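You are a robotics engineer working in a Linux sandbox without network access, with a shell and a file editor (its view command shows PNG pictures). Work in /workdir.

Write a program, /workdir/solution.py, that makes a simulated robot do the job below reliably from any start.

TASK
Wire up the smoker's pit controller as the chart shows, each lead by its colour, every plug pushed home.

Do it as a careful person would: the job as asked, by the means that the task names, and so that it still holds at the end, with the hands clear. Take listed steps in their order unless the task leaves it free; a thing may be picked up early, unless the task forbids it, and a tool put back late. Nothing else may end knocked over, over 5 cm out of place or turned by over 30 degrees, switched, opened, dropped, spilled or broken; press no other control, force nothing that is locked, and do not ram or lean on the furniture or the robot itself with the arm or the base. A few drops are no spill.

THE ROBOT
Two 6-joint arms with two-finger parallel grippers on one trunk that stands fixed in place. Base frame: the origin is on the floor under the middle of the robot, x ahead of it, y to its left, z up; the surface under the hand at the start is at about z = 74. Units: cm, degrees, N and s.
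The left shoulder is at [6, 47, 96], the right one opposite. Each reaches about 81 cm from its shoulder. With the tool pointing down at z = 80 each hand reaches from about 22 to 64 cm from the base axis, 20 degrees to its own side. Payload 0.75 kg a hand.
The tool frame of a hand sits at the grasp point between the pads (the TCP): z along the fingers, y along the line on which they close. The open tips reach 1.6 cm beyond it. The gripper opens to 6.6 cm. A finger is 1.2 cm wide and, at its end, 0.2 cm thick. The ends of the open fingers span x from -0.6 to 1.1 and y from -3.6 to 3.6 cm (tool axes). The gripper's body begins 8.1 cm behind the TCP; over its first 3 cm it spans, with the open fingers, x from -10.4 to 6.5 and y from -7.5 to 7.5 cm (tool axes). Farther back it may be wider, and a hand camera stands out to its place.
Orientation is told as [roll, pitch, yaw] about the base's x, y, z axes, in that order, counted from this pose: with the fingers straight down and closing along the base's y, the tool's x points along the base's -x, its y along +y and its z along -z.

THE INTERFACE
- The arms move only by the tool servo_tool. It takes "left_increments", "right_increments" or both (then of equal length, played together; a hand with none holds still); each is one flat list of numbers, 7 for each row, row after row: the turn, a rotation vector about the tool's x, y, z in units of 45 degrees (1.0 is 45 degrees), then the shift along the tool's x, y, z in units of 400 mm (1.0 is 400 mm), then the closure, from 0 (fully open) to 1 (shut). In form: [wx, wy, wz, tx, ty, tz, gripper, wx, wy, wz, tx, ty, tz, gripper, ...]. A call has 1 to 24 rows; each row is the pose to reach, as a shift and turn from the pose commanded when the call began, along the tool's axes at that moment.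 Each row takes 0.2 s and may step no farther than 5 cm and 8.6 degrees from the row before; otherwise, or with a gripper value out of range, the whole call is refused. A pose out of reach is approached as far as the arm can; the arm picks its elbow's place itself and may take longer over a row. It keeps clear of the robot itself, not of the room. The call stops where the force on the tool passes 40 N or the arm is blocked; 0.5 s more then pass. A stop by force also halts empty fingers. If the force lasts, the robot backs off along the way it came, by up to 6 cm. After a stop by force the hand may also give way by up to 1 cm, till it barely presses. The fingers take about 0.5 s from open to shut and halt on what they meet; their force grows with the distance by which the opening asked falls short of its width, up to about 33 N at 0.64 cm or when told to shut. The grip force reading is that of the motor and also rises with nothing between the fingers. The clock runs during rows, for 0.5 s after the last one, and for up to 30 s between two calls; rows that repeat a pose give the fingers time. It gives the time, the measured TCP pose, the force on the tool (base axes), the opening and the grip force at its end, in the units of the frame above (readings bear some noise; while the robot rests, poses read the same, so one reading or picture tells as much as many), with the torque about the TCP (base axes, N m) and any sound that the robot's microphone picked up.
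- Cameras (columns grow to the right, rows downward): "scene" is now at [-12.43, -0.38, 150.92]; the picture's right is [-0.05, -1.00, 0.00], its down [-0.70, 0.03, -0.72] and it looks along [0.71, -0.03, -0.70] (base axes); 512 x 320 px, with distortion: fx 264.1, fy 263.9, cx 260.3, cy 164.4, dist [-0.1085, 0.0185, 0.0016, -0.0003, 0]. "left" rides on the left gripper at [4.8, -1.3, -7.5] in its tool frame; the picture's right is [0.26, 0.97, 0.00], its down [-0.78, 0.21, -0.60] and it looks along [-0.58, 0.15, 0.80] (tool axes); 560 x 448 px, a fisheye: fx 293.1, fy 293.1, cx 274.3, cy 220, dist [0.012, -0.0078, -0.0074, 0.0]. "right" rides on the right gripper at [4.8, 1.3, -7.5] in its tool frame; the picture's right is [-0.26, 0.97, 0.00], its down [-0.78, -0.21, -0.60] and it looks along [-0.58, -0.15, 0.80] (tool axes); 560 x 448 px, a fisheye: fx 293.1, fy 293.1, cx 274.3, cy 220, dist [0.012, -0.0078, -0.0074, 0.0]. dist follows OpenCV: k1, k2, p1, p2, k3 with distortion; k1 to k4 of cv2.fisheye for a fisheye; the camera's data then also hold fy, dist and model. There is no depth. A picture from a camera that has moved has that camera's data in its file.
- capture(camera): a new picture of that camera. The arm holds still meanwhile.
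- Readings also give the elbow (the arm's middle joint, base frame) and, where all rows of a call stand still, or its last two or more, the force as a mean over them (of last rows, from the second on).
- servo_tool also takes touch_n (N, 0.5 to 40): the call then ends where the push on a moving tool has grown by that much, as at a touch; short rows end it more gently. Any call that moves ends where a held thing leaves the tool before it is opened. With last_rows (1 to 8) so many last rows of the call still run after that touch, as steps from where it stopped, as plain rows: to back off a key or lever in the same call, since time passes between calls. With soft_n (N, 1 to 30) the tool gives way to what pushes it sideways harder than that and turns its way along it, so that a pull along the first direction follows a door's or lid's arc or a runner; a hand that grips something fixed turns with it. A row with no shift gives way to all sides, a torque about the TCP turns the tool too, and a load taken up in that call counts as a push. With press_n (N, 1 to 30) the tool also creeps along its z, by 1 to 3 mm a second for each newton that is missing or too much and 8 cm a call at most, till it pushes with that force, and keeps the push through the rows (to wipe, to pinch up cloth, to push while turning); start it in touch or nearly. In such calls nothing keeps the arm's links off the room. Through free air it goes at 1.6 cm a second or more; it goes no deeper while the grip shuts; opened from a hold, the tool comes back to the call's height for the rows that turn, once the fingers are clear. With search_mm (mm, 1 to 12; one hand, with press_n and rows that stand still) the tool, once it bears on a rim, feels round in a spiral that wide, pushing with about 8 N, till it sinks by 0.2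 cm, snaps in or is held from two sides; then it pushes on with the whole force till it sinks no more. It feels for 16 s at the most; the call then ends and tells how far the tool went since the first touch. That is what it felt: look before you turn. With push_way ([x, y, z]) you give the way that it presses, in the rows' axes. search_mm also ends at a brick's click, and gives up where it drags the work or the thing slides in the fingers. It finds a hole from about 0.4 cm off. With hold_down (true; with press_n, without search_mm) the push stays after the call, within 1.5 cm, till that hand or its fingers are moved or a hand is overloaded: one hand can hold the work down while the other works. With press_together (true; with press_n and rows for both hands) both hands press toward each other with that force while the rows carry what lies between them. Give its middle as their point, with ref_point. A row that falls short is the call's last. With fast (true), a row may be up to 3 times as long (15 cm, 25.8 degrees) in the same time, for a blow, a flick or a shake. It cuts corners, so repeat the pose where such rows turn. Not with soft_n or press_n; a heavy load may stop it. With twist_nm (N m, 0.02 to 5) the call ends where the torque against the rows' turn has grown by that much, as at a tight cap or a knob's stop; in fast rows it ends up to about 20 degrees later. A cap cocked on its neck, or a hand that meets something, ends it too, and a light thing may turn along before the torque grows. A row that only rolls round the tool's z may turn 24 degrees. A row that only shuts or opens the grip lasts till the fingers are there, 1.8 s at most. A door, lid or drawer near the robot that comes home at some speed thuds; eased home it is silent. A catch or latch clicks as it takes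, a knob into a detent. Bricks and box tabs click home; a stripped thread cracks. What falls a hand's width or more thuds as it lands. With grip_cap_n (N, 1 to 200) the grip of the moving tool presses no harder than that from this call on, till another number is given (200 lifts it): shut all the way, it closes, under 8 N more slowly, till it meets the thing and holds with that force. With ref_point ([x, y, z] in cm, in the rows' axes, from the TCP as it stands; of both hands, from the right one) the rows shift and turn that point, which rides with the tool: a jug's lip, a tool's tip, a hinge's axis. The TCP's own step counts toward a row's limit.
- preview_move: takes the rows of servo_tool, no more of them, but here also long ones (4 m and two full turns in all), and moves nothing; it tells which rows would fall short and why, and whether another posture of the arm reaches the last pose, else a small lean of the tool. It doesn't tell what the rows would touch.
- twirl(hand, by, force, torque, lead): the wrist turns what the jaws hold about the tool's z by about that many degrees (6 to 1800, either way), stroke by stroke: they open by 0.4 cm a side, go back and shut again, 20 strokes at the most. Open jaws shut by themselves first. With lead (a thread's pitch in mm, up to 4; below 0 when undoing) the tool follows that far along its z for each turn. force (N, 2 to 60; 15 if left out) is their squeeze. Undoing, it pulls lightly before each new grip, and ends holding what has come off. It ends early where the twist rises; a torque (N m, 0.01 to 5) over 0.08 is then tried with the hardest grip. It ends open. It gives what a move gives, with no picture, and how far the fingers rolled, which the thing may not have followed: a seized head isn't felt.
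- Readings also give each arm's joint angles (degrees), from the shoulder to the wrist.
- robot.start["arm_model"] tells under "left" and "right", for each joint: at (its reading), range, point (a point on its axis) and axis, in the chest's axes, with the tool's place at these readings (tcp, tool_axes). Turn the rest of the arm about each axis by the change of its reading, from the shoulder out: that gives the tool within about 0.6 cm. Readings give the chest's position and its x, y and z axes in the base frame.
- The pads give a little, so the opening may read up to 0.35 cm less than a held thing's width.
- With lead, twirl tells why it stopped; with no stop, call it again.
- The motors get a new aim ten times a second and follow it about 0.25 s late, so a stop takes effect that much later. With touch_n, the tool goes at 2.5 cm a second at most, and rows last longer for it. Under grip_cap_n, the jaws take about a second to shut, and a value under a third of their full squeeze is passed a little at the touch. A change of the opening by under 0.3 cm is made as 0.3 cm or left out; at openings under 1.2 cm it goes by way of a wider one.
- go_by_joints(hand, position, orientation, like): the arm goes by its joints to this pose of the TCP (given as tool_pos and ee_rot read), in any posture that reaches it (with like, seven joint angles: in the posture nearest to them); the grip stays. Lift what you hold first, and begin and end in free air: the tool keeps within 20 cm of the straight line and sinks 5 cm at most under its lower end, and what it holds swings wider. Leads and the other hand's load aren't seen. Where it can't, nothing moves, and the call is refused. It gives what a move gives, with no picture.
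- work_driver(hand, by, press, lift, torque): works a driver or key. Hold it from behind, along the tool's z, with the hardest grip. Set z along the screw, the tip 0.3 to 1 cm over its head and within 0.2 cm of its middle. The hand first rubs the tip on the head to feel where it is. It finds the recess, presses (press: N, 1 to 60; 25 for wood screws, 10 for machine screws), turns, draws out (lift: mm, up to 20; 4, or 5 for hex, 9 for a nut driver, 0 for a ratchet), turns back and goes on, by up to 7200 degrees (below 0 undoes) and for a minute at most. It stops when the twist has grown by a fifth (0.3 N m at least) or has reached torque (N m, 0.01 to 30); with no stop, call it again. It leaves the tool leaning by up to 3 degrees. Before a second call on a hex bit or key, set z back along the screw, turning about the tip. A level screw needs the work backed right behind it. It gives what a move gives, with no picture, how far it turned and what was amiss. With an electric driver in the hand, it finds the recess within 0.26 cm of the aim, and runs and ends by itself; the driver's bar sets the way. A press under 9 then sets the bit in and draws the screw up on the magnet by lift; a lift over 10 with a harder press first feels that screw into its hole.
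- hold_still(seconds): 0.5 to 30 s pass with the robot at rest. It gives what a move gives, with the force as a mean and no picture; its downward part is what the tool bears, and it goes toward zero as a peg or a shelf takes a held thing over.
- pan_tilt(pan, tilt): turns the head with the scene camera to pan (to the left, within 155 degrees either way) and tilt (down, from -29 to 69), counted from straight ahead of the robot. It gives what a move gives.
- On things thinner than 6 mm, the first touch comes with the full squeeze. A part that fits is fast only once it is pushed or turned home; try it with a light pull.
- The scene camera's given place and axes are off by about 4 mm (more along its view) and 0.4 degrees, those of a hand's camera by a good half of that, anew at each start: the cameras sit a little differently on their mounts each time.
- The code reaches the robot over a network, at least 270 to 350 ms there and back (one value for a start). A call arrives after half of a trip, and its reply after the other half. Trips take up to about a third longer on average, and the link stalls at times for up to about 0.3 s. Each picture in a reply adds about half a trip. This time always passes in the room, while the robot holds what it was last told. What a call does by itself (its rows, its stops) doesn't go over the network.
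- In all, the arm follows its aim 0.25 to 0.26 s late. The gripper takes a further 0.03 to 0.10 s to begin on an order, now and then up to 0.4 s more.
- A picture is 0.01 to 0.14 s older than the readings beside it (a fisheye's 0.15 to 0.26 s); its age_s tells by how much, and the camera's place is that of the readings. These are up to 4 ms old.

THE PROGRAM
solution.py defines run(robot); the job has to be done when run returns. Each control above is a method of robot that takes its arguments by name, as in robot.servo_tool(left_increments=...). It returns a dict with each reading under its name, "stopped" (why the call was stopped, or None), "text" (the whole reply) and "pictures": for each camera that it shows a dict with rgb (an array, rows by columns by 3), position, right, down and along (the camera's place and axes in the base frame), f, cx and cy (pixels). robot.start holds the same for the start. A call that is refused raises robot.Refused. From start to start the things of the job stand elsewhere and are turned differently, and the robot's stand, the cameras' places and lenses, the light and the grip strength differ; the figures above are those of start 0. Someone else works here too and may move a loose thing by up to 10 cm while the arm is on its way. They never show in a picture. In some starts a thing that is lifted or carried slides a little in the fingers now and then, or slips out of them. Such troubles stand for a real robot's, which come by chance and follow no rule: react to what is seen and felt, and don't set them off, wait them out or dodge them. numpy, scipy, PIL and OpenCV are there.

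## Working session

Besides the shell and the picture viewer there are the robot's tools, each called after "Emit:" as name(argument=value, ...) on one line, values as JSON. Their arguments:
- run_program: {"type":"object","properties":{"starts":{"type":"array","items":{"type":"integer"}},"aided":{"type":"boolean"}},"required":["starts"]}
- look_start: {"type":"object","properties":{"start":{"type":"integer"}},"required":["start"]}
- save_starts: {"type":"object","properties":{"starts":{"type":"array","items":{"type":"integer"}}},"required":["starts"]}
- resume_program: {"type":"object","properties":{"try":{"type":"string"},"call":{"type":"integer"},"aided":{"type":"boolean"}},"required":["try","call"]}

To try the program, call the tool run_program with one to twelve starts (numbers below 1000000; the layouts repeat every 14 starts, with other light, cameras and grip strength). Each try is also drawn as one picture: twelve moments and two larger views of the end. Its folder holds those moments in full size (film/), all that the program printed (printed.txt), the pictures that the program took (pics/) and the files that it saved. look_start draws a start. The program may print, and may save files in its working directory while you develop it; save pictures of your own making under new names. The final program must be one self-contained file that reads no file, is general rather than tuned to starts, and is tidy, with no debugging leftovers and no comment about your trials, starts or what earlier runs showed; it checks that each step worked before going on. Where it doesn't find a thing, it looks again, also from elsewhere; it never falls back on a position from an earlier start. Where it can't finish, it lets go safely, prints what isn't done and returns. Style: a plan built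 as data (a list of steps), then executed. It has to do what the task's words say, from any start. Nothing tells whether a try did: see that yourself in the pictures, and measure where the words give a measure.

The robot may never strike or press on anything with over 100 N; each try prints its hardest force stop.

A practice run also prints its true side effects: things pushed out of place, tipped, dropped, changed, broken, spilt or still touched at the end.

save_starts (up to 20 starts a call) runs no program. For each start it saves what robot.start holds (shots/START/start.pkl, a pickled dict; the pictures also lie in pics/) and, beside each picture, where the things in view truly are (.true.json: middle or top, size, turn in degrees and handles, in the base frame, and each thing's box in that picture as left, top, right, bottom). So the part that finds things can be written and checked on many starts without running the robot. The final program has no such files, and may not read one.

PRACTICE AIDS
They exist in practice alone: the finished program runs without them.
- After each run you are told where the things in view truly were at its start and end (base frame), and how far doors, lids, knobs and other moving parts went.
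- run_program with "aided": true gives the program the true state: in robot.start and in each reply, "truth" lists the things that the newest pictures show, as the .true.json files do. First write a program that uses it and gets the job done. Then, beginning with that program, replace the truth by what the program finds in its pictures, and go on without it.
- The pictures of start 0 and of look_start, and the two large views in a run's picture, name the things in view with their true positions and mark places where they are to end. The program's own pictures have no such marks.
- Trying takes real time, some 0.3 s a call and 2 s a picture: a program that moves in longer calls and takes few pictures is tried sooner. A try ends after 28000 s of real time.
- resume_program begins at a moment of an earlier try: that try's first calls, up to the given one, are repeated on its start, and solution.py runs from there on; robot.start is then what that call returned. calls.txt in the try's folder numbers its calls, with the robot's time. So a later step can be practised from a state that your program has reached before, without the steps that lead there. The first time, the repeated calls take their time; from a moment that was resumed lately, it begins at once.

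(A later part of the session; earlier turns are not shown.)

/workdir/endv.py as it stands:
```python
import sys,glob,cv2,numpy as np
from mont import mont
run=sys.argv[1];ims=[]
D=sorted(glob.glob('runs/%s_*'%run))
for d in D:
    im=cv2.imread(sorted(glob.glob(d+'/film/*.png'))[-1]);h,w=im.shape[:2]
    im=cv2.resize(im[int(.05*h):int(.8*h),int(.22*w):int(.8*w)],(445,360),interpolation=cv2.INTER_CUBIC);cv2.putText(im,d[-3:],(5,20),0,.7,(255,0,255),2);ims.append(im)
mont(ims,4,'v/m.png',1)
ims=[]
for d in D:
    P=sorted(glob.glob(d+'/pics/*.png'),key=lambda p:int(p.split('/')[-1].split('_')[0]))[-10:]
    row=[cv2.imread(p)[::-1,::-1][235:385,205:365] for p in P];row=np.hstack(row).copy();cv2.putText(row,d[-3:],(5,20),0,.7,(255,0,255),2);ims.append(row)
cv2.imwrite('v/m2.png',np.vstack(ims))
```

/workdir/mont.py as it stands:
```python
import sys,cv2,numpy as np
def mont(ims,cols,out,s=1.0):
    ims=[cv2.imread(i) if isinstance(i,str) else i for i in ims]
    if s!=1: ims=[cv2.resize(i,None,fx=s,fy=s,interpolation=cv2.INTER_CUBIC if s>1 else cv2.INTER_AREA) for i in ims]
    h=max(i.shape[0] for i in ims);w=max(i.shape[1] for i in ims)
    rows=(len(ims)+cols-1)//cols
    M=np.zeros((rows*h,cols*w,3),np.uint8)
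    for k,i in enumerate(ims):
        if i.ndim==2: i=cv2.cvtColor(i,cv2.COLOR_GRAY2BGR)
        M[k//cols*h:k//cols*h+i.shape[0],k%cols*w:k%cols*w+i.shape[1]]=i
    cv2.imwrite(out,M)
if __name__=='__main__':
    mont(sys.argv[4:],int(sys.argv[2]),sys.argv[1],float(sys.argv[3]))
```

View /workdir/v/m.png

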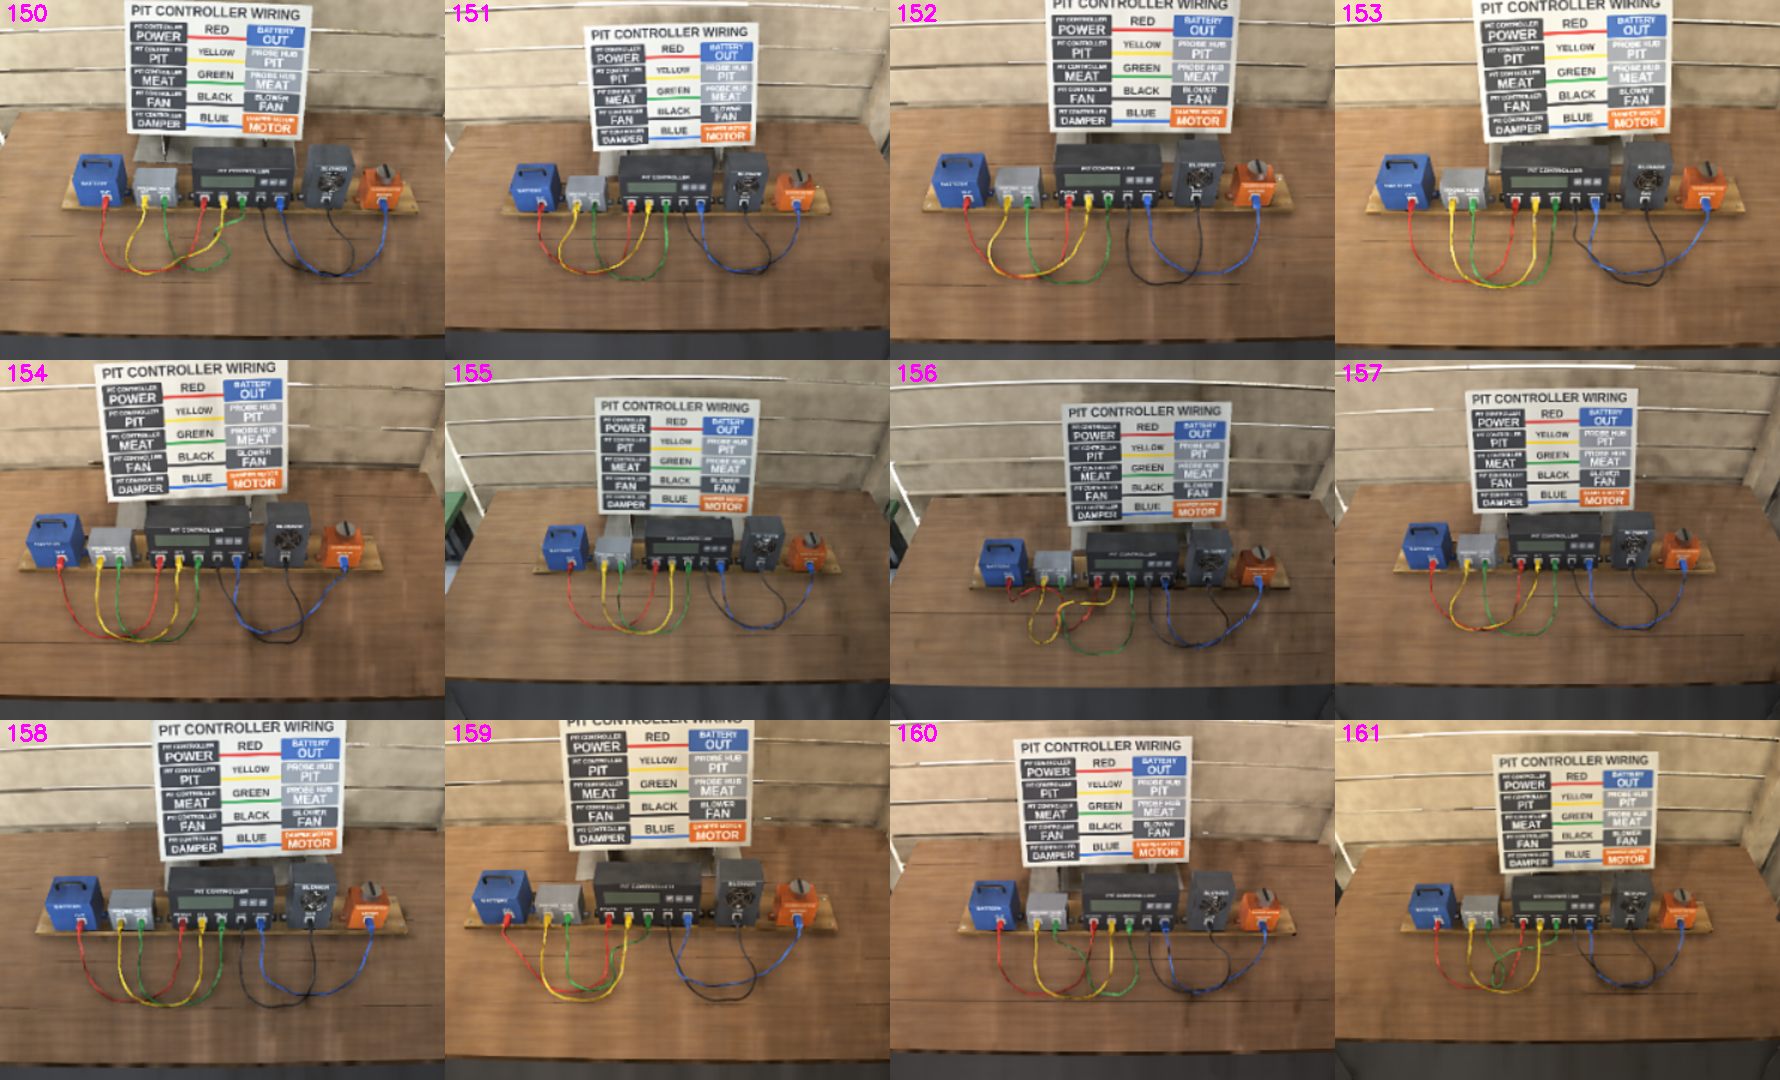

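View /workdir/v/m2.png

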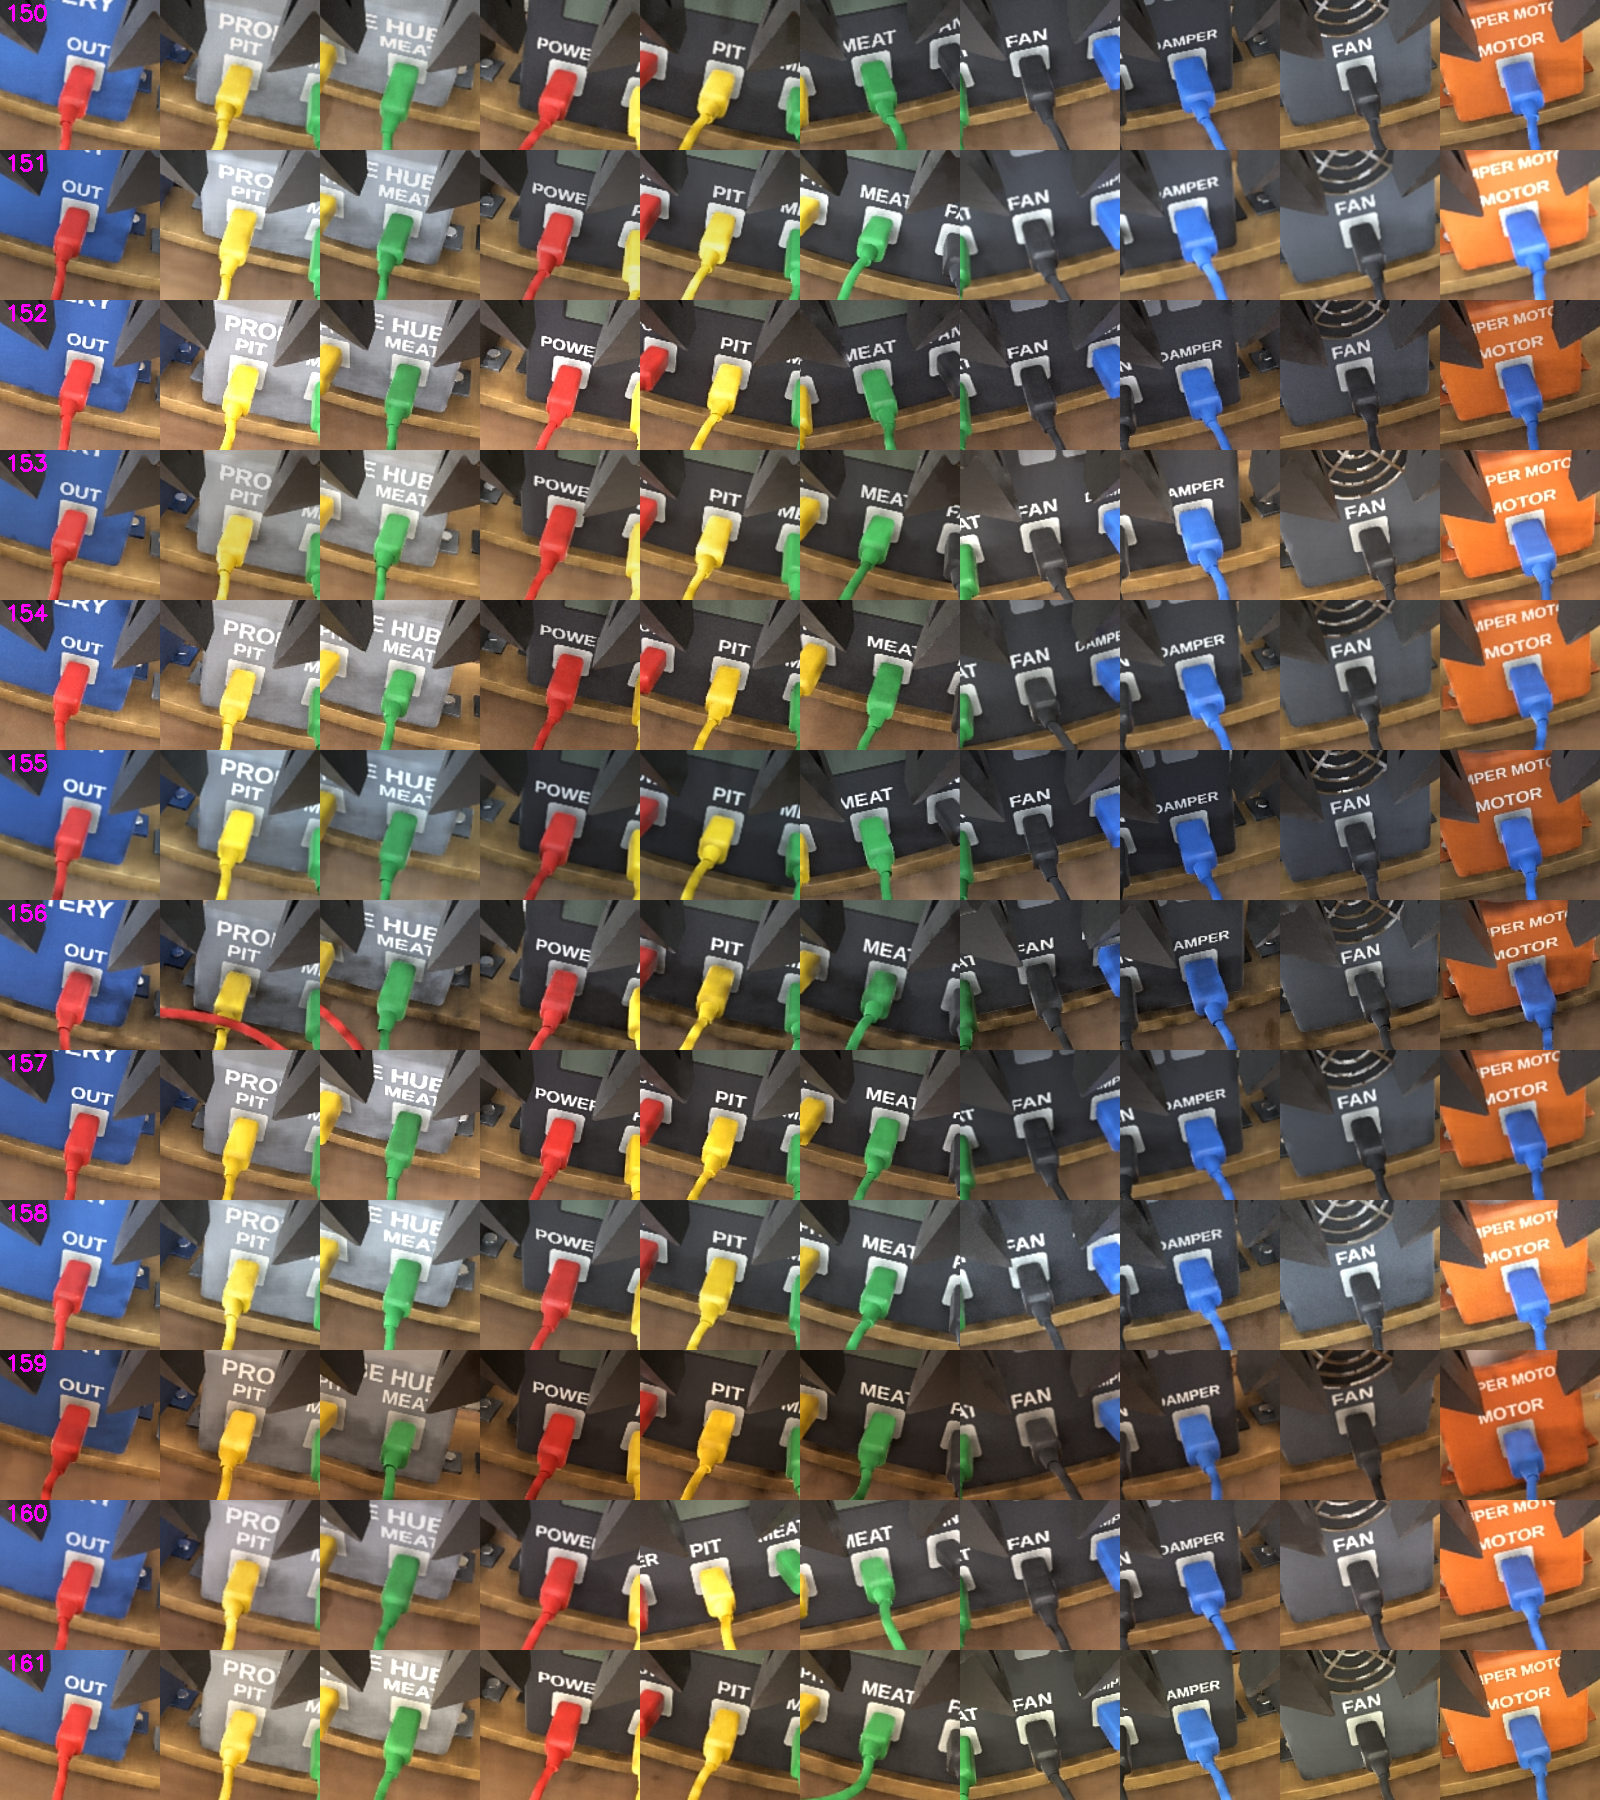

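Emit:
run_program(starts=[162,163,4208,17003,60412,123457,250026,377777,500005,640018,815000,999991], aided=false)

```text
start 162: the program ran to its end; ended at 1572 s after 753 calls; force stops 4, the hardest at 40 N; side effects: none; picture: runs/023_start162/film.png
truly, at the start (base frame, cm): yellow lead middle [35.4, 38.4, 74.3]; yellow plug middle [48.5, 37.1, 74.6], turned -118.0 degrees; yellow plug middle [43.8, 28.3, 74.6], turned -118.0 degrees; red lead middle [34.8, 15.4, 74.3]; red plug middle [47.5, 18.3, 74.6], turned -96.0 degrees; red plug middle [45.6, 9.1, 74.7], turned -98.0 degrees; blue lead middle [33.2, 4.2, 74.4]; blue plug middle [45.7, 1.1, 74.6], turned -126.0 degrees; blue plug middle [40.1, -7.2, 74.6], turned -126.0 degrees; green lead middle [32.5, -18.2, 74.3]; green plug middle [45.7, -17.8, 74.6], turned -111.0 degrees; green plug middle [42.1, -27.1, 74.6], turned -111.0 degrees; black lead middle [26.7, -35.2, 74.2]; black plug middle [39.1, -31.4, 74.6], turned -96.0 degrees; black plug middle [38.0, -41.4, 74.6], turned -96.0 degrees
truly, at the end (base frame, cm): yellow lead middle [41.2, 7.8, 76.1]; yellow plug middle [52.8, 16.7, 78.5], turned -90.0 degrees; yellow plug middle [52.8, -0.8, 78.5], turned -90.0 degrees; red lead middle [43.3, 12.2, 76.0]; red plug middle [52.6, 25.5, 78.5], turned 90.0 degrees; red plug middle [52.6, 3.4, 78.5], turned -90.0 degrees; blue lead middle [42.3, -23.1, 76.1]; blue plug middle [52.8, -13.4, 78.5], turned -90.0 degrees; blue plug middle [52.8, -37.0, 78.5], turned -90.0 degrees; green lead middle [42.0, 1.5, 76.6]; green plug middle [52.9, 12.3, 78.5], turned 88.0 degrees; green plug middle [52.8, -5.0, 78.5], turned -90.0 degrees; black lead middle [42.1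, -19.3, 76.4]; black plug middle [52.6, -9.2, 78.5], turned -90.0 degrees; black plug middle [52.6, -24.0, 78.5], turned -90.0 degrees

start 163: the program ran to its end; ended at 1463 s after 706 calls; force stops 2, the hardest at 40 N; side effects: none; picture: runs/023_start163/film.png
truly, at the start (base frame, cm): yellow lead middle [32.3, 37.3, 74.3]; yellow plug middle [45.3, 39.0, 74.6], turned -105.0 degrees; yellow plug middle [42.7, 29.4, 74.6], turned -105.0 degrees; red lead middle [31.4, 6.0, 74.5]; red plug middle [43.0, 11.6, 74.6], turned -94.0 degrees; red plug middle [43.4, 1.4, 74.6], turned -84.0 degrees; blue lead middle [31.0, 5.4, 74.3]; blue plug middle [44.0, 5.6, 74.6], turned -106.0 degrees; blue plug middle [40.4, -4.1, 74.7], turned -116.0 degrees; green lead middle [28.7, -20.9, 74.4]; green plug middle [38.8, -11.7, 74.6], turned -69.0 degrees; green plug middle [41.4, -21.7, 74.7], turned -68.0 degrees; black lead middle [36.2, -30.4, 74.3]; black plug middle [48.5, -26.5, 74.6], turned -96.0 degrees; black plug middle [47.6, -36.5, 74.6], turned -96.0 degrees
truly, at the end (base frame, cm): yellow lead middle [41.2, 12.6, 76.2]; yellow plug middle [52.8, 21.7, 78.5], turned -90.0 degrees; yellow plug middle [52.8, 4.2, 78.5], turned -90.0 degrees; red lead middle [41.7, 19.2, 75.9]; red plug middle [52.6, 30.5, 78.5], turned -90.0 degrees; red plug middle [52.6, 8.4, 78.5], turned -90.0 degrees; blue lead middle [41.9, -20.4, 75.9]; blue plug middle [52.8, -8.4, 78.5], turned -90.0 degrees; blue plug middle [52.8, -32.0, 78.5], turned -90.0 degrees; green lead middle [41.2, 8.8, 75.9]; green plug middle [52.8, 17.3, 78.5], turned -90.0 degrees; green plug middle [52.8, 0.0, 78.5], turned -90.0 degrees; black lead middle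 [41.1, -11.4, 76.0]; black plug middle [52.6, -4.2, 78.5], turned -90.0 degrees; black plug middle [52.6, -19.0, 78.5], turned -90.0 degrees

start 4208: the program ran to its end; ended at 1733 s after 811 calls; force stops 5, the hardest at 40 N; side effects: none; picture: runs/023_start4208/film.png
truly, at the start (base frame, cm): yellow lead middle [35.4, 38.4, 74.3]; yellow plug middle [48.5, 37.1, 74.6], turned -118.0 degrees; yellow plug middle [43.8, 28.3, 74.6], turned -118.0 degrees; red lead middle [34.8, 15.4, 74.3]; red plug middle [47.5, 18.3, 74.6], turned -96.0 degrees; red plug middle [45.6, 9.1, 74.7], turned -98.0 degrees; blue lead middle [33.2, 4.2, 74.4]; blue plug middle [45.7, 1.1, 74.6], turned -126.0 degrees; blue plug middle [40.1, -7.2, 74.6], turned -126.0 degrees; green lead middle [32.5, -18.2, 74.3]; green plug middle [45.7, -17.8, 74.6], turned -111.0 degrees; green plug middle [42.1, -27.1, 74.6], turned -111.0 degrees; black lead middle [26.7, -35.2, 74.2]; black plug middle [39.1, -31.4, 74.6], turned -96.0 degrees; black plug middle [38.0, -41.4, 74.6], turned -96.0 degrees
truly, at the end (base frame, cm): yellow lead middle [41.2, 7.7, 76.1]; yellow plug middle [52.8, 16.7, 78.5], turned -89.0 degrees; yellow plug middle [52.9, -0.8, 78.5], turned -90.0 degrees; red lead middle [43.1, 12.4, 76.1]; red plug middle [52.6, 25.5, 78.5], turned 90.0 degrees; red plug middle [52.6, 3.4, 78.5], turned -90.0 degrees; blue lead middle [42.6, -22.8, 76.0]; blue plug middle [52.8, -13.4, 78.5], turned -90.0 degrees; blue plug middle [52.8, -37.0, 78.5], turned -90.0 degrees; green lead middle [42.1, 1.5, 76.5]; green plug middle [52.8, 12.3, 78.5], turned 75.0 degrees; green plug middle [52.8, -5.0, 78.5], turned -90.0 degrees; black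 lead middle [42.0, -19.9, 76.2]; black plug middle [52.6, -9.2, 78.5], turned -90.0 degrees

start 17003: the program ran to its end; ended at 1407 s after 682 calls; force stops 7, the hardest at 40 N; side effects: none; picture: runs/023_start17003/film.png
truly, at the start (base frame, cm): yellow lead middle [34.3, 34.4, 74.3]; yellow plug middle [44.6, 42.6, 74.6], turned -74.0 degrees; yellow plug middle [47.3, 32.9, 74.6], turned -74.0 degrees; red lead middle [25.3, 11.2, 74.2]; red plug middle [38.2, 10.0, 74.6], turned -117.0 degrees; red plug middle [33.4, 1.0, 74.7], turned -123.0 degrees; blue lead middle [29.2, -1.6, 74.4]; blue plug middle [41.0, 5.0, 74.6], turned -79.0 degrees; blue plug middle [41.5, -5.1, 74.6], turned -86.0 degrees; green lead middle [25.3, -12.4, 74.2]; green plug middle [37.6, -9.0, 74.7], turned -102.0 degrees; green plug middle [36.9, -19.5, 74.6], turned -101.0 degrees; black lead middle [28.7, -26.3, 74.3]; black plug middle [41.7, -26.2, 74.6], turned -115.0 degrees; black plug middle [37.7, -35.3, 74.6], turned -114.0 degrees
truly, at the end (base frame, cm): yellow lead middle [41.2, 12.6, 76.0]; yellow plug middle [52.8, 21.7, 78.5], turned -90.0 degrees; yellow plug middle [52.8, 4.2, 78.5], turned -90.0 degrees; red lead middle [41.8, 19.4, 75.7]; red plug middle [52.6, 30.5, 78.5], turned -90.0 degrees; red plug middle [52.6, 8.4, 78.5], turned -90.0 degrees; blue lead middle [42.1, -18.8, 75.9]; blue plug middle [52.8, -8.4, 78.5], turned -90.0 degrees; blue plug middle [52.8, -32.0, 78.5], turned -90.0 degrees; green lead middle [44.0, 10.8, 76.6]; green plug middle [52.8, 0.0, 78.5], turned 24.0 degrees; green plug middle [52.8, 17.3, 78.5], turned -90.0 degrees; black lead middle [42.0, -15.1, 76.2]; black plug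 middle [52.6, -4.2, 78.5], turned -90.0 degrees; black plug middle [52.6, -19.0, 78.5], turned -90.0 degrees

start 60412: the program ran to its end; ended at 1650 s after 800 calls; force stops 3, the hardest at 40 N; side effects: none; picture: runs/023_start60412/film.png
truly, at the start (base frame, cm): yellow lead middle [29.9, 23.2, 74.4]; yellow plug middle [37.6, 33.8, 74.6], turned -59.0 degrees; yellow plug middle [42.8, 25.3, 74.6], turned -59.0 degrees; red lead middle [29.5, 15.4, 74.3]; red plug middle [41.7, 19.9, 74.7], turned -94.0 degrees; red plug middle [41.0, 9.8, 74.6], turned -92.0 degrees; blue lead middle [27.4, -5.2, 74.3]; blue plug middle [37.6, 3.0, 74.6], turned -74.0 degrees; blue plug middle [40.4, -6.6, 74.6], turned -74.0 degrees; green lead middle [28.0, -22.4, 74.3]; green plug middle [39.3, -15.7, 74.6], turned -82.0 degrees; green plug middle [40.7, -25.6, 74.6], turned -82.0 degrees; black lead middle [29.7, -42.1, 74.3]; black plug middle [39.6, -33.8, 74.6], turned -73.0 degrees; black plug middle [42.6, -43.4, 74.6], turned -73.0 degrees; wiring chart middle [73.3, -9.1, 91.8], turned -87.0 degrees
truly, at the end (base frame, cm): yellow lead middle [36.2, 7.5, 76.2]; yellow plug middle [47.8, 16.7, 78.5], turned -90.0 degrees; yellow plug middle [47.8, -0.8, 78.5], turned -89.0 degrees; red lead middle [37.2, 15.0, 75.6]; red plug middle [47.6, 25.5, 78.5], turned -90.0 degrees; red plug middle [47.6, 3.4, 78.5], turned -90.0 degrees; blue lead middle [37.8, -24.0, 75.4]; blue plug middle [47.8, -13.4, 78.5], turned -90.0 degrees; blue plug middle [47.8, -37.0, 78.5], turned -90.0 degrees; green lead middle [36.4, 3.8, 75.8]; green plug middle [47.8, 12.3, 78.5], turned -90.0 degrees; green plug middle [47.8, -5.0, 78.5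], turned -90.0 degrees; black lead middle [36.1, -16.4, 75.9]; black plug middle [47.6, -9.2, 78.5], turned -90.0 degrees; black plug middle [47.6, -24.0, 78.5], turned -90.0 degrees
the fingers missed the yellow plug; trying again
the fingers missed the black plug; trying again

start 123457: the program ran to its end; ended at 1438 s after 700 calls; force stops 5, the hardest at 40 N; side effects: none; picture: runs/023_start123457/film.png
truly, at the start (base frame, cm): yellow lead middle [32.7, 35.9, 74.3]; yellow plug middle [44.0, 42.6, 74.6], turned -81.0 degrees; yellow plug middle [45.5, 32.7, 74.6], turned -81.0 degrees; red lead middle [33.1, 18.5, 74.4]; red plug middle [43.2, 27.1, 74.6], turned -70.0 degrees; red plug middle [45.5, 17.6, 74.6], turned -71.0 degrees; blue lead middle [36.0, 5.7, 74.5]; blue plug middle [46.9, 11.7, 74.6], turned -86.0 degrees; blue plug middle [49.1, 2.1, 74.6], turned -84.0 degrees; green lead middle [30.7, -9.5, 74.4]; green plug middle [42.7, -4.1, 74.6], turned -87.0 degrees; green plug middle [43.0, -14.0, 74.6], turned -90.0 degrees; black lead middle [28.4, -21.0, 74.3]; black plug middle [41.3, -22.4, 74.6], turned -120.0 degrees; black plug middle [36.3, -31.1, 74.6], turned -120.0 degrees
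truly, at the end (base frame, cm): yellow lead middle [41.2, 17.8, 76.2]; yellow plug middle [52.8, 26.7, 78.5], turned -90.0 degrees; yellow plug middle [52.8, 9.2, 78.5], turned -90.0 degrees; red lead middle [43.4, 22.1, 76.5]; red plug middle [52.6, 35.5, 78.5], turned 90.0 degrees; red plug middle [52.6, 13.4, 78.5], turned -89.0 degrees; blue lead middle [42.6, -12.6, 76.1]; blue plug middle [52.8, -3.4, 78.5], turned -90.0 degrees; blue plug middle [52.8, -27.0, 78.5], turned -90.0 degrees; green lead middle [43.6, 15.4, 77.3]; green plug middle [52.9, 22.3, 78.5], turned -90.0 degrees; green plug middle [52.8, 5.0, 78.5], turned 90.0 degrees; black lead middle [42.0, -9.5, 76.1]; black plug middle [52.6, 0.8, 78.5], turned -89.0 degrees; black plug middle [52.6, -14.0, 78.5], turned 176.0 degrees
the fingers have no firm hold on the blue plug; trying again

start 250026: the program ran to its end; ended at 1557 s after 752 calls; force stops 4, the hardest at 40 N; side effects: none; picture: runs/023_start250026/film.png
truly, at the start (base frame, cm): yellow lead middle [34.3, 34.9, 74.3]; yellow plug middle [42.6, 45.0, 74.6], turned -62.0 degrees; yellow plug middle [47.4, 36.2, 74.6], turned -62.0 degrees; red lead middle [32.7, 5.7, 74.6]; red plug middle [42.2, 14.4, 74.6], turned -71.0 degrees; blue lead middle [33.0, 5.4, 74.5]; blue plug middle [45.3, 9.3, 74.6], turned -91.0 degrees; blue plug middle [44.7, -0.7, 74.7], turned -95.0 degrees; green lead middle [30.6, -5.8, 74.3]; green plug middle [43.4, -8.3, 74.6], turned -123.0 degrees; green plug middle [38.0, -16.7, 74.6], turned -123.0 degrees; black lead middle [35.9, -23.4, 74.3]; black plug middle [49.1, -20.7, 74.6], turned -107.0 degrees; black plug middle [46.3, -30.3, 74.6], turned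 -107.0 degrees
truly, at the end (base frame, cm): yellow lead middle [41.2, 17.5, 76.1]; yellow plug middle [52.8, 26.7, 78.5], turned -90.0 degrees; yellow plug middle [52.8, 9.2, 78.5], turned -90.0 degrees; red lead middle [41.8, 23.4, 75.7]; red plug middle [52.6, 35.5, 78.5], turned -90.0 degrees; red plug middle [52.6, 13.4, 78.5], turned -90.0 degrees; blue lead middle [42.5, -13.1, 76.0]; blue plug middle [52.8, -3.4, 78.5], turned -90.0 degrees; blue plug middle [52.8, -27.0, 78.5], turned -90.0 degrees; green lead middle [41.3, 13.8, 76.0]; green plug middle [52.8, 22.3, 78.5], turned -90.0 degrees; green plug middle [52.8, 5.0, 78.5], turned -89.0 degrees; black lead middle [41.6, -9.5, 76.1]; black plug middle [52.6, 0.8, 78.5], turned -90.0 degrees; black plug middle [52.6, -14.0, 78.5], turned -90.0 degrees
the fingers have no firm hold on the blue plug; trying again
the fingers have no firm hold on the black plug; trying again

start 377777: the program ran to its end; ended at 1567 s after 745 calls; force stops 6, the hardest at 40 N; side effects: none; picture: runs/023_start377777/film.png
truly, at the start (base frame, cm): yellow lead middle [26.7, 27.9, 74.2]; yellow plug middle [38.5, 33.6, 74.6], turned -87.0 degrees; yellow plug middle [39.1, 23.6, 74.6], turned -87.0 degrees; red lead middle [30.5, 8.6, 74.3]; red plug middle [42.6, 13.1, 74.6], turned -93.0 degrees; red plug middle [42.2, 3.1, 74.6], turned -93.0 degrees; blue lead middle [35.2, -10.1, 74.3]; blue plug middle [46.3, -3.2, 74.6], turned -80.0 degrees; blue plug middle [48.0, -13.0, 74.6], turned -80.0 degrees; green lead middle [30.0, -25.5, 74.3]; green plug middle [39.5, -16.5, 74.6], turned -69.0 degrees; green plug middle [43.1, -25.9, 74.6], turned -69.0 degrees; black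 lead middle [32.8, -39.6, 74.3]; black plug middle [43.8, -32.7, 74.6], turned -81.0 degrees; black plug middle [45.4, -42.6, 74.6], turned -81.0 degrees
truly, at the end (base frame, cm): yellow lead middle [41.2, 7.5, 76.2]; yellow plug middle [52.8, 16.7, 78.5], turned -90.0 degrees; yellow plug middle [52.8, -0.8, 78.5], turned -90.0 degrees; red lead middle [41.7, 14.4, 76.0]; red plug middle [52.6, 25.5, 78.5], turned -90.0 degrees; red plug middle [52.6, 3.4, 78.5], turned -90.0 degrees; blue lead middle [42.0, -23.9, 76.1]; blue plug middle [52.8, -13.4, 78.5], turned -90.0 degrees; blue plug middle [52.8, -37.0, 78.5], turned -90.0 degrees; green lead middle [41.3, 3.9, 75.9]; green plug middle [52.8, 12.3, 78.5], turned -89.0 degrees; green plug middle [52.8, -5.0, 78.5], turned -90.0 degrees; black lead middle [42.1, -19.9, 76.4]; black plug middle [52.6, -9.2, 78.5], turned -90.0 degrees; black plug middle [52.6, -24.0, 78.5], turned -90.0 degrees
the yellow plug sticks in controller PIT
the black plug has slid in the fingers

start 500005: the program ran to its end; ended at 1473 s after 712 calls; force stops 4, the hardest at 40 N; side effects: none; picture: runs/023_start500005/film.png
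truly, at the start (base frame, cm): yellow lead middle [32.3, 37.3, 74.3]; yellow plug middle [45.3, 39.0, 74.6], turned -105.0 degrees; yellow plug middle [42.7, 29.4, 74.6], turned -105.0 degrees; red lead middle [31.4, 6.0, 74.5]; red plug middle [43.0, 11.6, 74.6], turned -94.0 degrees; red plug middle [43.4, 1.4, 74.6], turned -84.0 degrees; blue lead middle [31.0, 5.4, 74.3]; blue plug middle [44.0, 5.6, 74.6], turned -106.0 degrees; blue plug middle [40.4, -4.1, 74.7], turned -116.0 degrees; green lead middle [28.7, -20.9, 74.4]; green plug middle [38.8, -11.7, 74.6], turned -69.0 degrees; green plug middle [41.4, -21.7, 74.7], turned -68.0 degrees; black lead middle [36.2, -30.4, 74.3]; black plug middle [48.5, -26.5, 74.6], turned -96.0 degrees; black plug middle [47.6, -36.5, 74.6], turned -96.0 degrees
truly, at the end (base frame, cm): yellow lead middle [41.2, 12.5, 76.1]; yellow plug middle [52.8, 21.7, 78.5], turned -90.0 degrees; yellow plug middle [52.8, 4.2, 78.5], turned -90.0 degrees; red lead middle [41.7, 19.2, 75.9]; red plug middle [52.6, 30.5, 78.5], turned -90.0 degrees; red plug middle [52.6, 8.4, 78.5], turned -89.0 degrees; blue lead middle [41.9, -20.3, 75.9]; blue plug middle [52.8, -8.4, 78.5], turned -90.0 degrees; blue plug middle [52.8, -32.0, 78.5], turned -90.0 degrees; green lead middle [41.3, 8.7, 75.9]; green plug middle [52.8, 17.3, 78.5], turned -89.0 degrees; green plug middle [52.8, 0.0, 78.5], turned -90.0 degrees; black lead middle [41.1, -11.3, 76.0]; black plug middle [52.6, -4.2, 78.5], turned -90.0 degrees; black plug middle [52.6, -19.0, 78.5], turned -90.0 degrees

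start 640018: the program ran to its end; ended at 1943 s after 925 calls; force stops 8, the hardest at 40 N; side effects: none; picture: runs/023_start640018/film.png
truly, at the start (base frame, cm): yellow lead middle [35.4, 38.4, 74.3]; yellow plug middle [48.5, 37.1, 74.6], turned -118.0 degrees; yellow plug middle [43.8, 28.3, 74.6], turned -118.0 degrees; red lead middle [34.8, 15.4, 74.3]; red plug middle [47.5, 18.3, 74.6], turned -96.0 degrees; red plug middle [45.6, 9.1, 74.7], turned -98.0 degrees; blue lead middle [33.2, 4.2, 74.4]; blue plug middle [45.7, 1.1, 74.6], turned -126.0 degrees; blue plug middle [40.1, -7.2, 74.6], turned -126.0 degrees; green lead middle [32.5, -18.2, 74.3]; green plug middle [45.7, -17.8, 74.6], turned -111.0 degrees; green plug middle [42.1, -27.1, 74.6], turned -111.0 degrees; black lead middle [26.7, -35.2, 74.2]; black plug middle [39.1, -31.4, 74.6], turned -96.0 degrees; black plug middle [38.0, -41.4, 74.6], turned -96.0 degrees; wiring chart middle [77.8, -8.9, 91.8], turned -94.0 degrees
truly, at the end (base frame, cm): yellow lead middle [44.9, 7.8, 77.3]; yellow plug middle [52.8, 16.7, 78.5], turned -90.0 degrees; yellow plug middle [52.8, -0.8, 78.5], turned -90.0 degrees; red lead middle [43.1, 12.2, 76.3]; red plug middle [52.6, 25.5, 78.5], turned 90.0 degrees; red plug middle [52.6, 3.4, 78.5], turned -90.0 degrees; blue lead middle [42.7, -22.5, 76.0]; blue plug middle [52.8, -13.4, 78.5], turned -90.0 degrees; blue plug middle [52.8, -37.0, 78.5], turned -90.0 degrees; green lead middle [43.3, 2.7, 77.2]; green plug middle [52.8, 12.3, 78.5], turned 37.0 degrees; green plug middle [52.8, -5.0, 78.5], turned -90.0 degrees; black lead middle [42.4, -16.0, 76.3]; black plug middle [52.6, -9.2, 78.5], turned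 -90.0 degrees
the yellow plug is out of reach
the yellow plug sticks in hub PIT
the fingers missed the black plug; trying again
the fingers have no firm hold on the black plug; trying again

start 815000: the program ran to its end; ended at 1495 s after 754 calls; force stops 5, the hardest at 40 N; side effects: none; picture: runs/023_start815000/film.png
truly, at the start (base frame, cm): yellow lead middle [30.8, 36.9, 74.3]; yellow plug middle [43.9, 37.6, 74.6], turned -110.0 degrees; yellow plug middle [40.5, 28.1, 74.6], turned -110.0 degrees; red lead middle [32.9, 14.3, 74.4]; red plug middle [42.6, 22.7, 74.6], turned -71.0 degrees; red plug middle [45.8, 13.2, 74.6], turned -74.0 degrees; blue lead middle [32.3, 2.7, 74.3]; blue plug middle [45.0, 5.4, 74.7], turned -100.0 degrees; blue plug middle [43.2, -4.4, 74.6], turned -101.0 degrees; green lead middle [37.2, -13.2, 74.3]; green plug middle [49.3, -8.0, 74.6], turned -89.0 degrees; green plug middle [49.4, -18.0, 74.6], turned -89.0 degrees; black lead middle [27.3, -31.5, 74.2]; black plug middle [39.8, -28.4, 74.6], turned -99.0 degrees; black plug middle [38.2, -38.3, 74.6], turned -99.0 degrees
truly, at the end (base frame, cm): yellow lead middle [41.2, 12.4, 76.1]; yellow plug middle [52.8, 21.7, 78.5], turned -90.0 degrees; yellow plug middle [52.9, 4.2, 78.5], turned -90.0 degrees; red lead middle [41.7, 19.3, 75.8]; red plug middle [52.6, 30.5, 78.5], turned -90.0 degrees; red plug middle [52.6, 8.4, 78.5], turned -90.0 degrees; blue lead middle [42.4, -18.6, 75.8]; blue plug middle [52.8, -8.4, 78.5], turned -90.0 degrees; blue plug middle [52.8, -32.0, 78.5], turned -90.0 degrees; green lead middle [41.4, 8.9, 75.9]; green plug middle [52.8, 17.3, 78.5], turned -90.0 degrees; green plug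 middle [52.8, 0.0, 78.5], turned -90.0 degrees; black lead middle [41.1, -11.3, 76.0]; black plug middle [52.6, -4.2, 78.5], turned -90.0 degrees; black plug middle [52.6, -19.0, 78.5], turned -90.0 degrees
the blue plug sticks in controller DAMPER
the fingers have no firm hold on the yellow plug; trying again

start 999991: the program ran to its end; ended at 1476 s after 718 calls; force stops 5, the hardest at 40 N; side effects: none; picture: runs/023_start999991/film.png
truly, at the start (base frame, cm): yellow lead middle [28.8, 31.2, 74.3]; yellow plug middle [39.3, 39.0, 74.6], turned -76.0 degrees; yellow plug middle [41.7, 29.3, 74.6], turned -76.0 degrees; red lead middle [27.6, 8.1, 74.3]; red plug middle [39.5, 13.0, 74.6], turned -90.0 degrees; red plug middle [39.4, 3.0, 74.6], turned -90.0 degrees; blue lead middle [33.9, 2.0, 74.3]; blue plug middle [46.1, 6.7, 74.6], turned -91.0 degrees; blue plug middle [45.8, -3.3, 74.6], turned -91.0 degrees; green lead middle [35.6, -23.3, 74.3]; green plug middle [44.1, -13.3, 74.6], turned -63.0 degrees; green plug middle [48.7, -22.2, 74.7], turned -62.0 degrees; black lead middle [35.8, -27.3, 74.4]; black plug middle [48.5, -30.2, 74.6], turned -126.0 degrees; black plug middle [42.6, -38.3, 74.6], turned -125.0 degrees
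truly, at the end (base frame, cm): yellow lead middle [41.2, 12.3, 76.1]; yellow plug middle [52.8, 21.7, 78.5], turned -90.0 degrees; yellow plug middle [52.8, 4.2, 78.5], turned -90.0 degrees; red lead middle [41.7, 19.1, 75.9]; red plug middle [52.6, 30.5, 78.5], turned -90.0 degrees; red plug middle [52.6, 8.4, 78.5], turned -90.0 degrees; blue lead middle [42.4, -18.3, 75.9]; blue plug middle [52.8, -8.4, 78.5], turned -90.0 degrees; blue plug middle [52.8, -32.0, 78.5], turned -90.0 degrees; green lead middle [41.4, 9.0, 75.8]; green plug middle [52.8, 17.3, 78.5], turned -90.0 degrees; green plug middle [52.8, 0.0, 78.5], turned -91.0 degrees; black lead middle [42.7, -14.8, 76.2]; black plug middle [52.6, -4.2, 78.6], turned -90.0 degrees; black plug middle [52.6, -19.0, 78.5], turned -90.0 degrees
```

```bash
cd /workdir && md5sum solution.py runs/022_start150/solution.py runs/023_start162/solution.py && sed -i 's/d\[-3:\]/d.split("start")[1]/g' endv.py && python3 endv.py 023 && grep -c . runs/023_*/printed.txt; grep -l "Not done" runs/022_*/printed.txt runs/023_*/printed.txt; cat runs/022_*/printed.txt runs/023_*/printed.txt | sed -E 's/(red|blue|green|yellow|black) //; s/ in (hub|controller).*//' | sort | uniq -c
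```

```text
df67635f1b5984d9f765a152cdc8f6a2  solution.py
df67635f1b5984d9f765a152cdc8f6a2  runs/022_start150/solution.py
df67635f1b5984d9f765a152cdc8f6a2  runs/023_start162/solution.py
runs/023_start123457/printed.txt:1
runs/023_start162/printed.txt:0
runs/023_start163/printed.txt:0
runs/023_start17003/printed.txt:0
runs/023_start250026/printed.txt:2
runs/023_start377777/printed.txt:2
runs/023_start4208/printed.txt:0
runs/023_start500005/printed.txt:0
runs/023_start60412/printed.txt:2
runs/023_start640018/printed.txt:4
runs/023_start815000/printed.txt:2
runs/023_start999991/printed.txt:0
      7 the fingers have no firm hold on the plug; trying again
      8 the fingers missed the plug; trying again
      1 the plug has slid in the fingers
      1 the plug is out of reach
      3 the plug sticks
```

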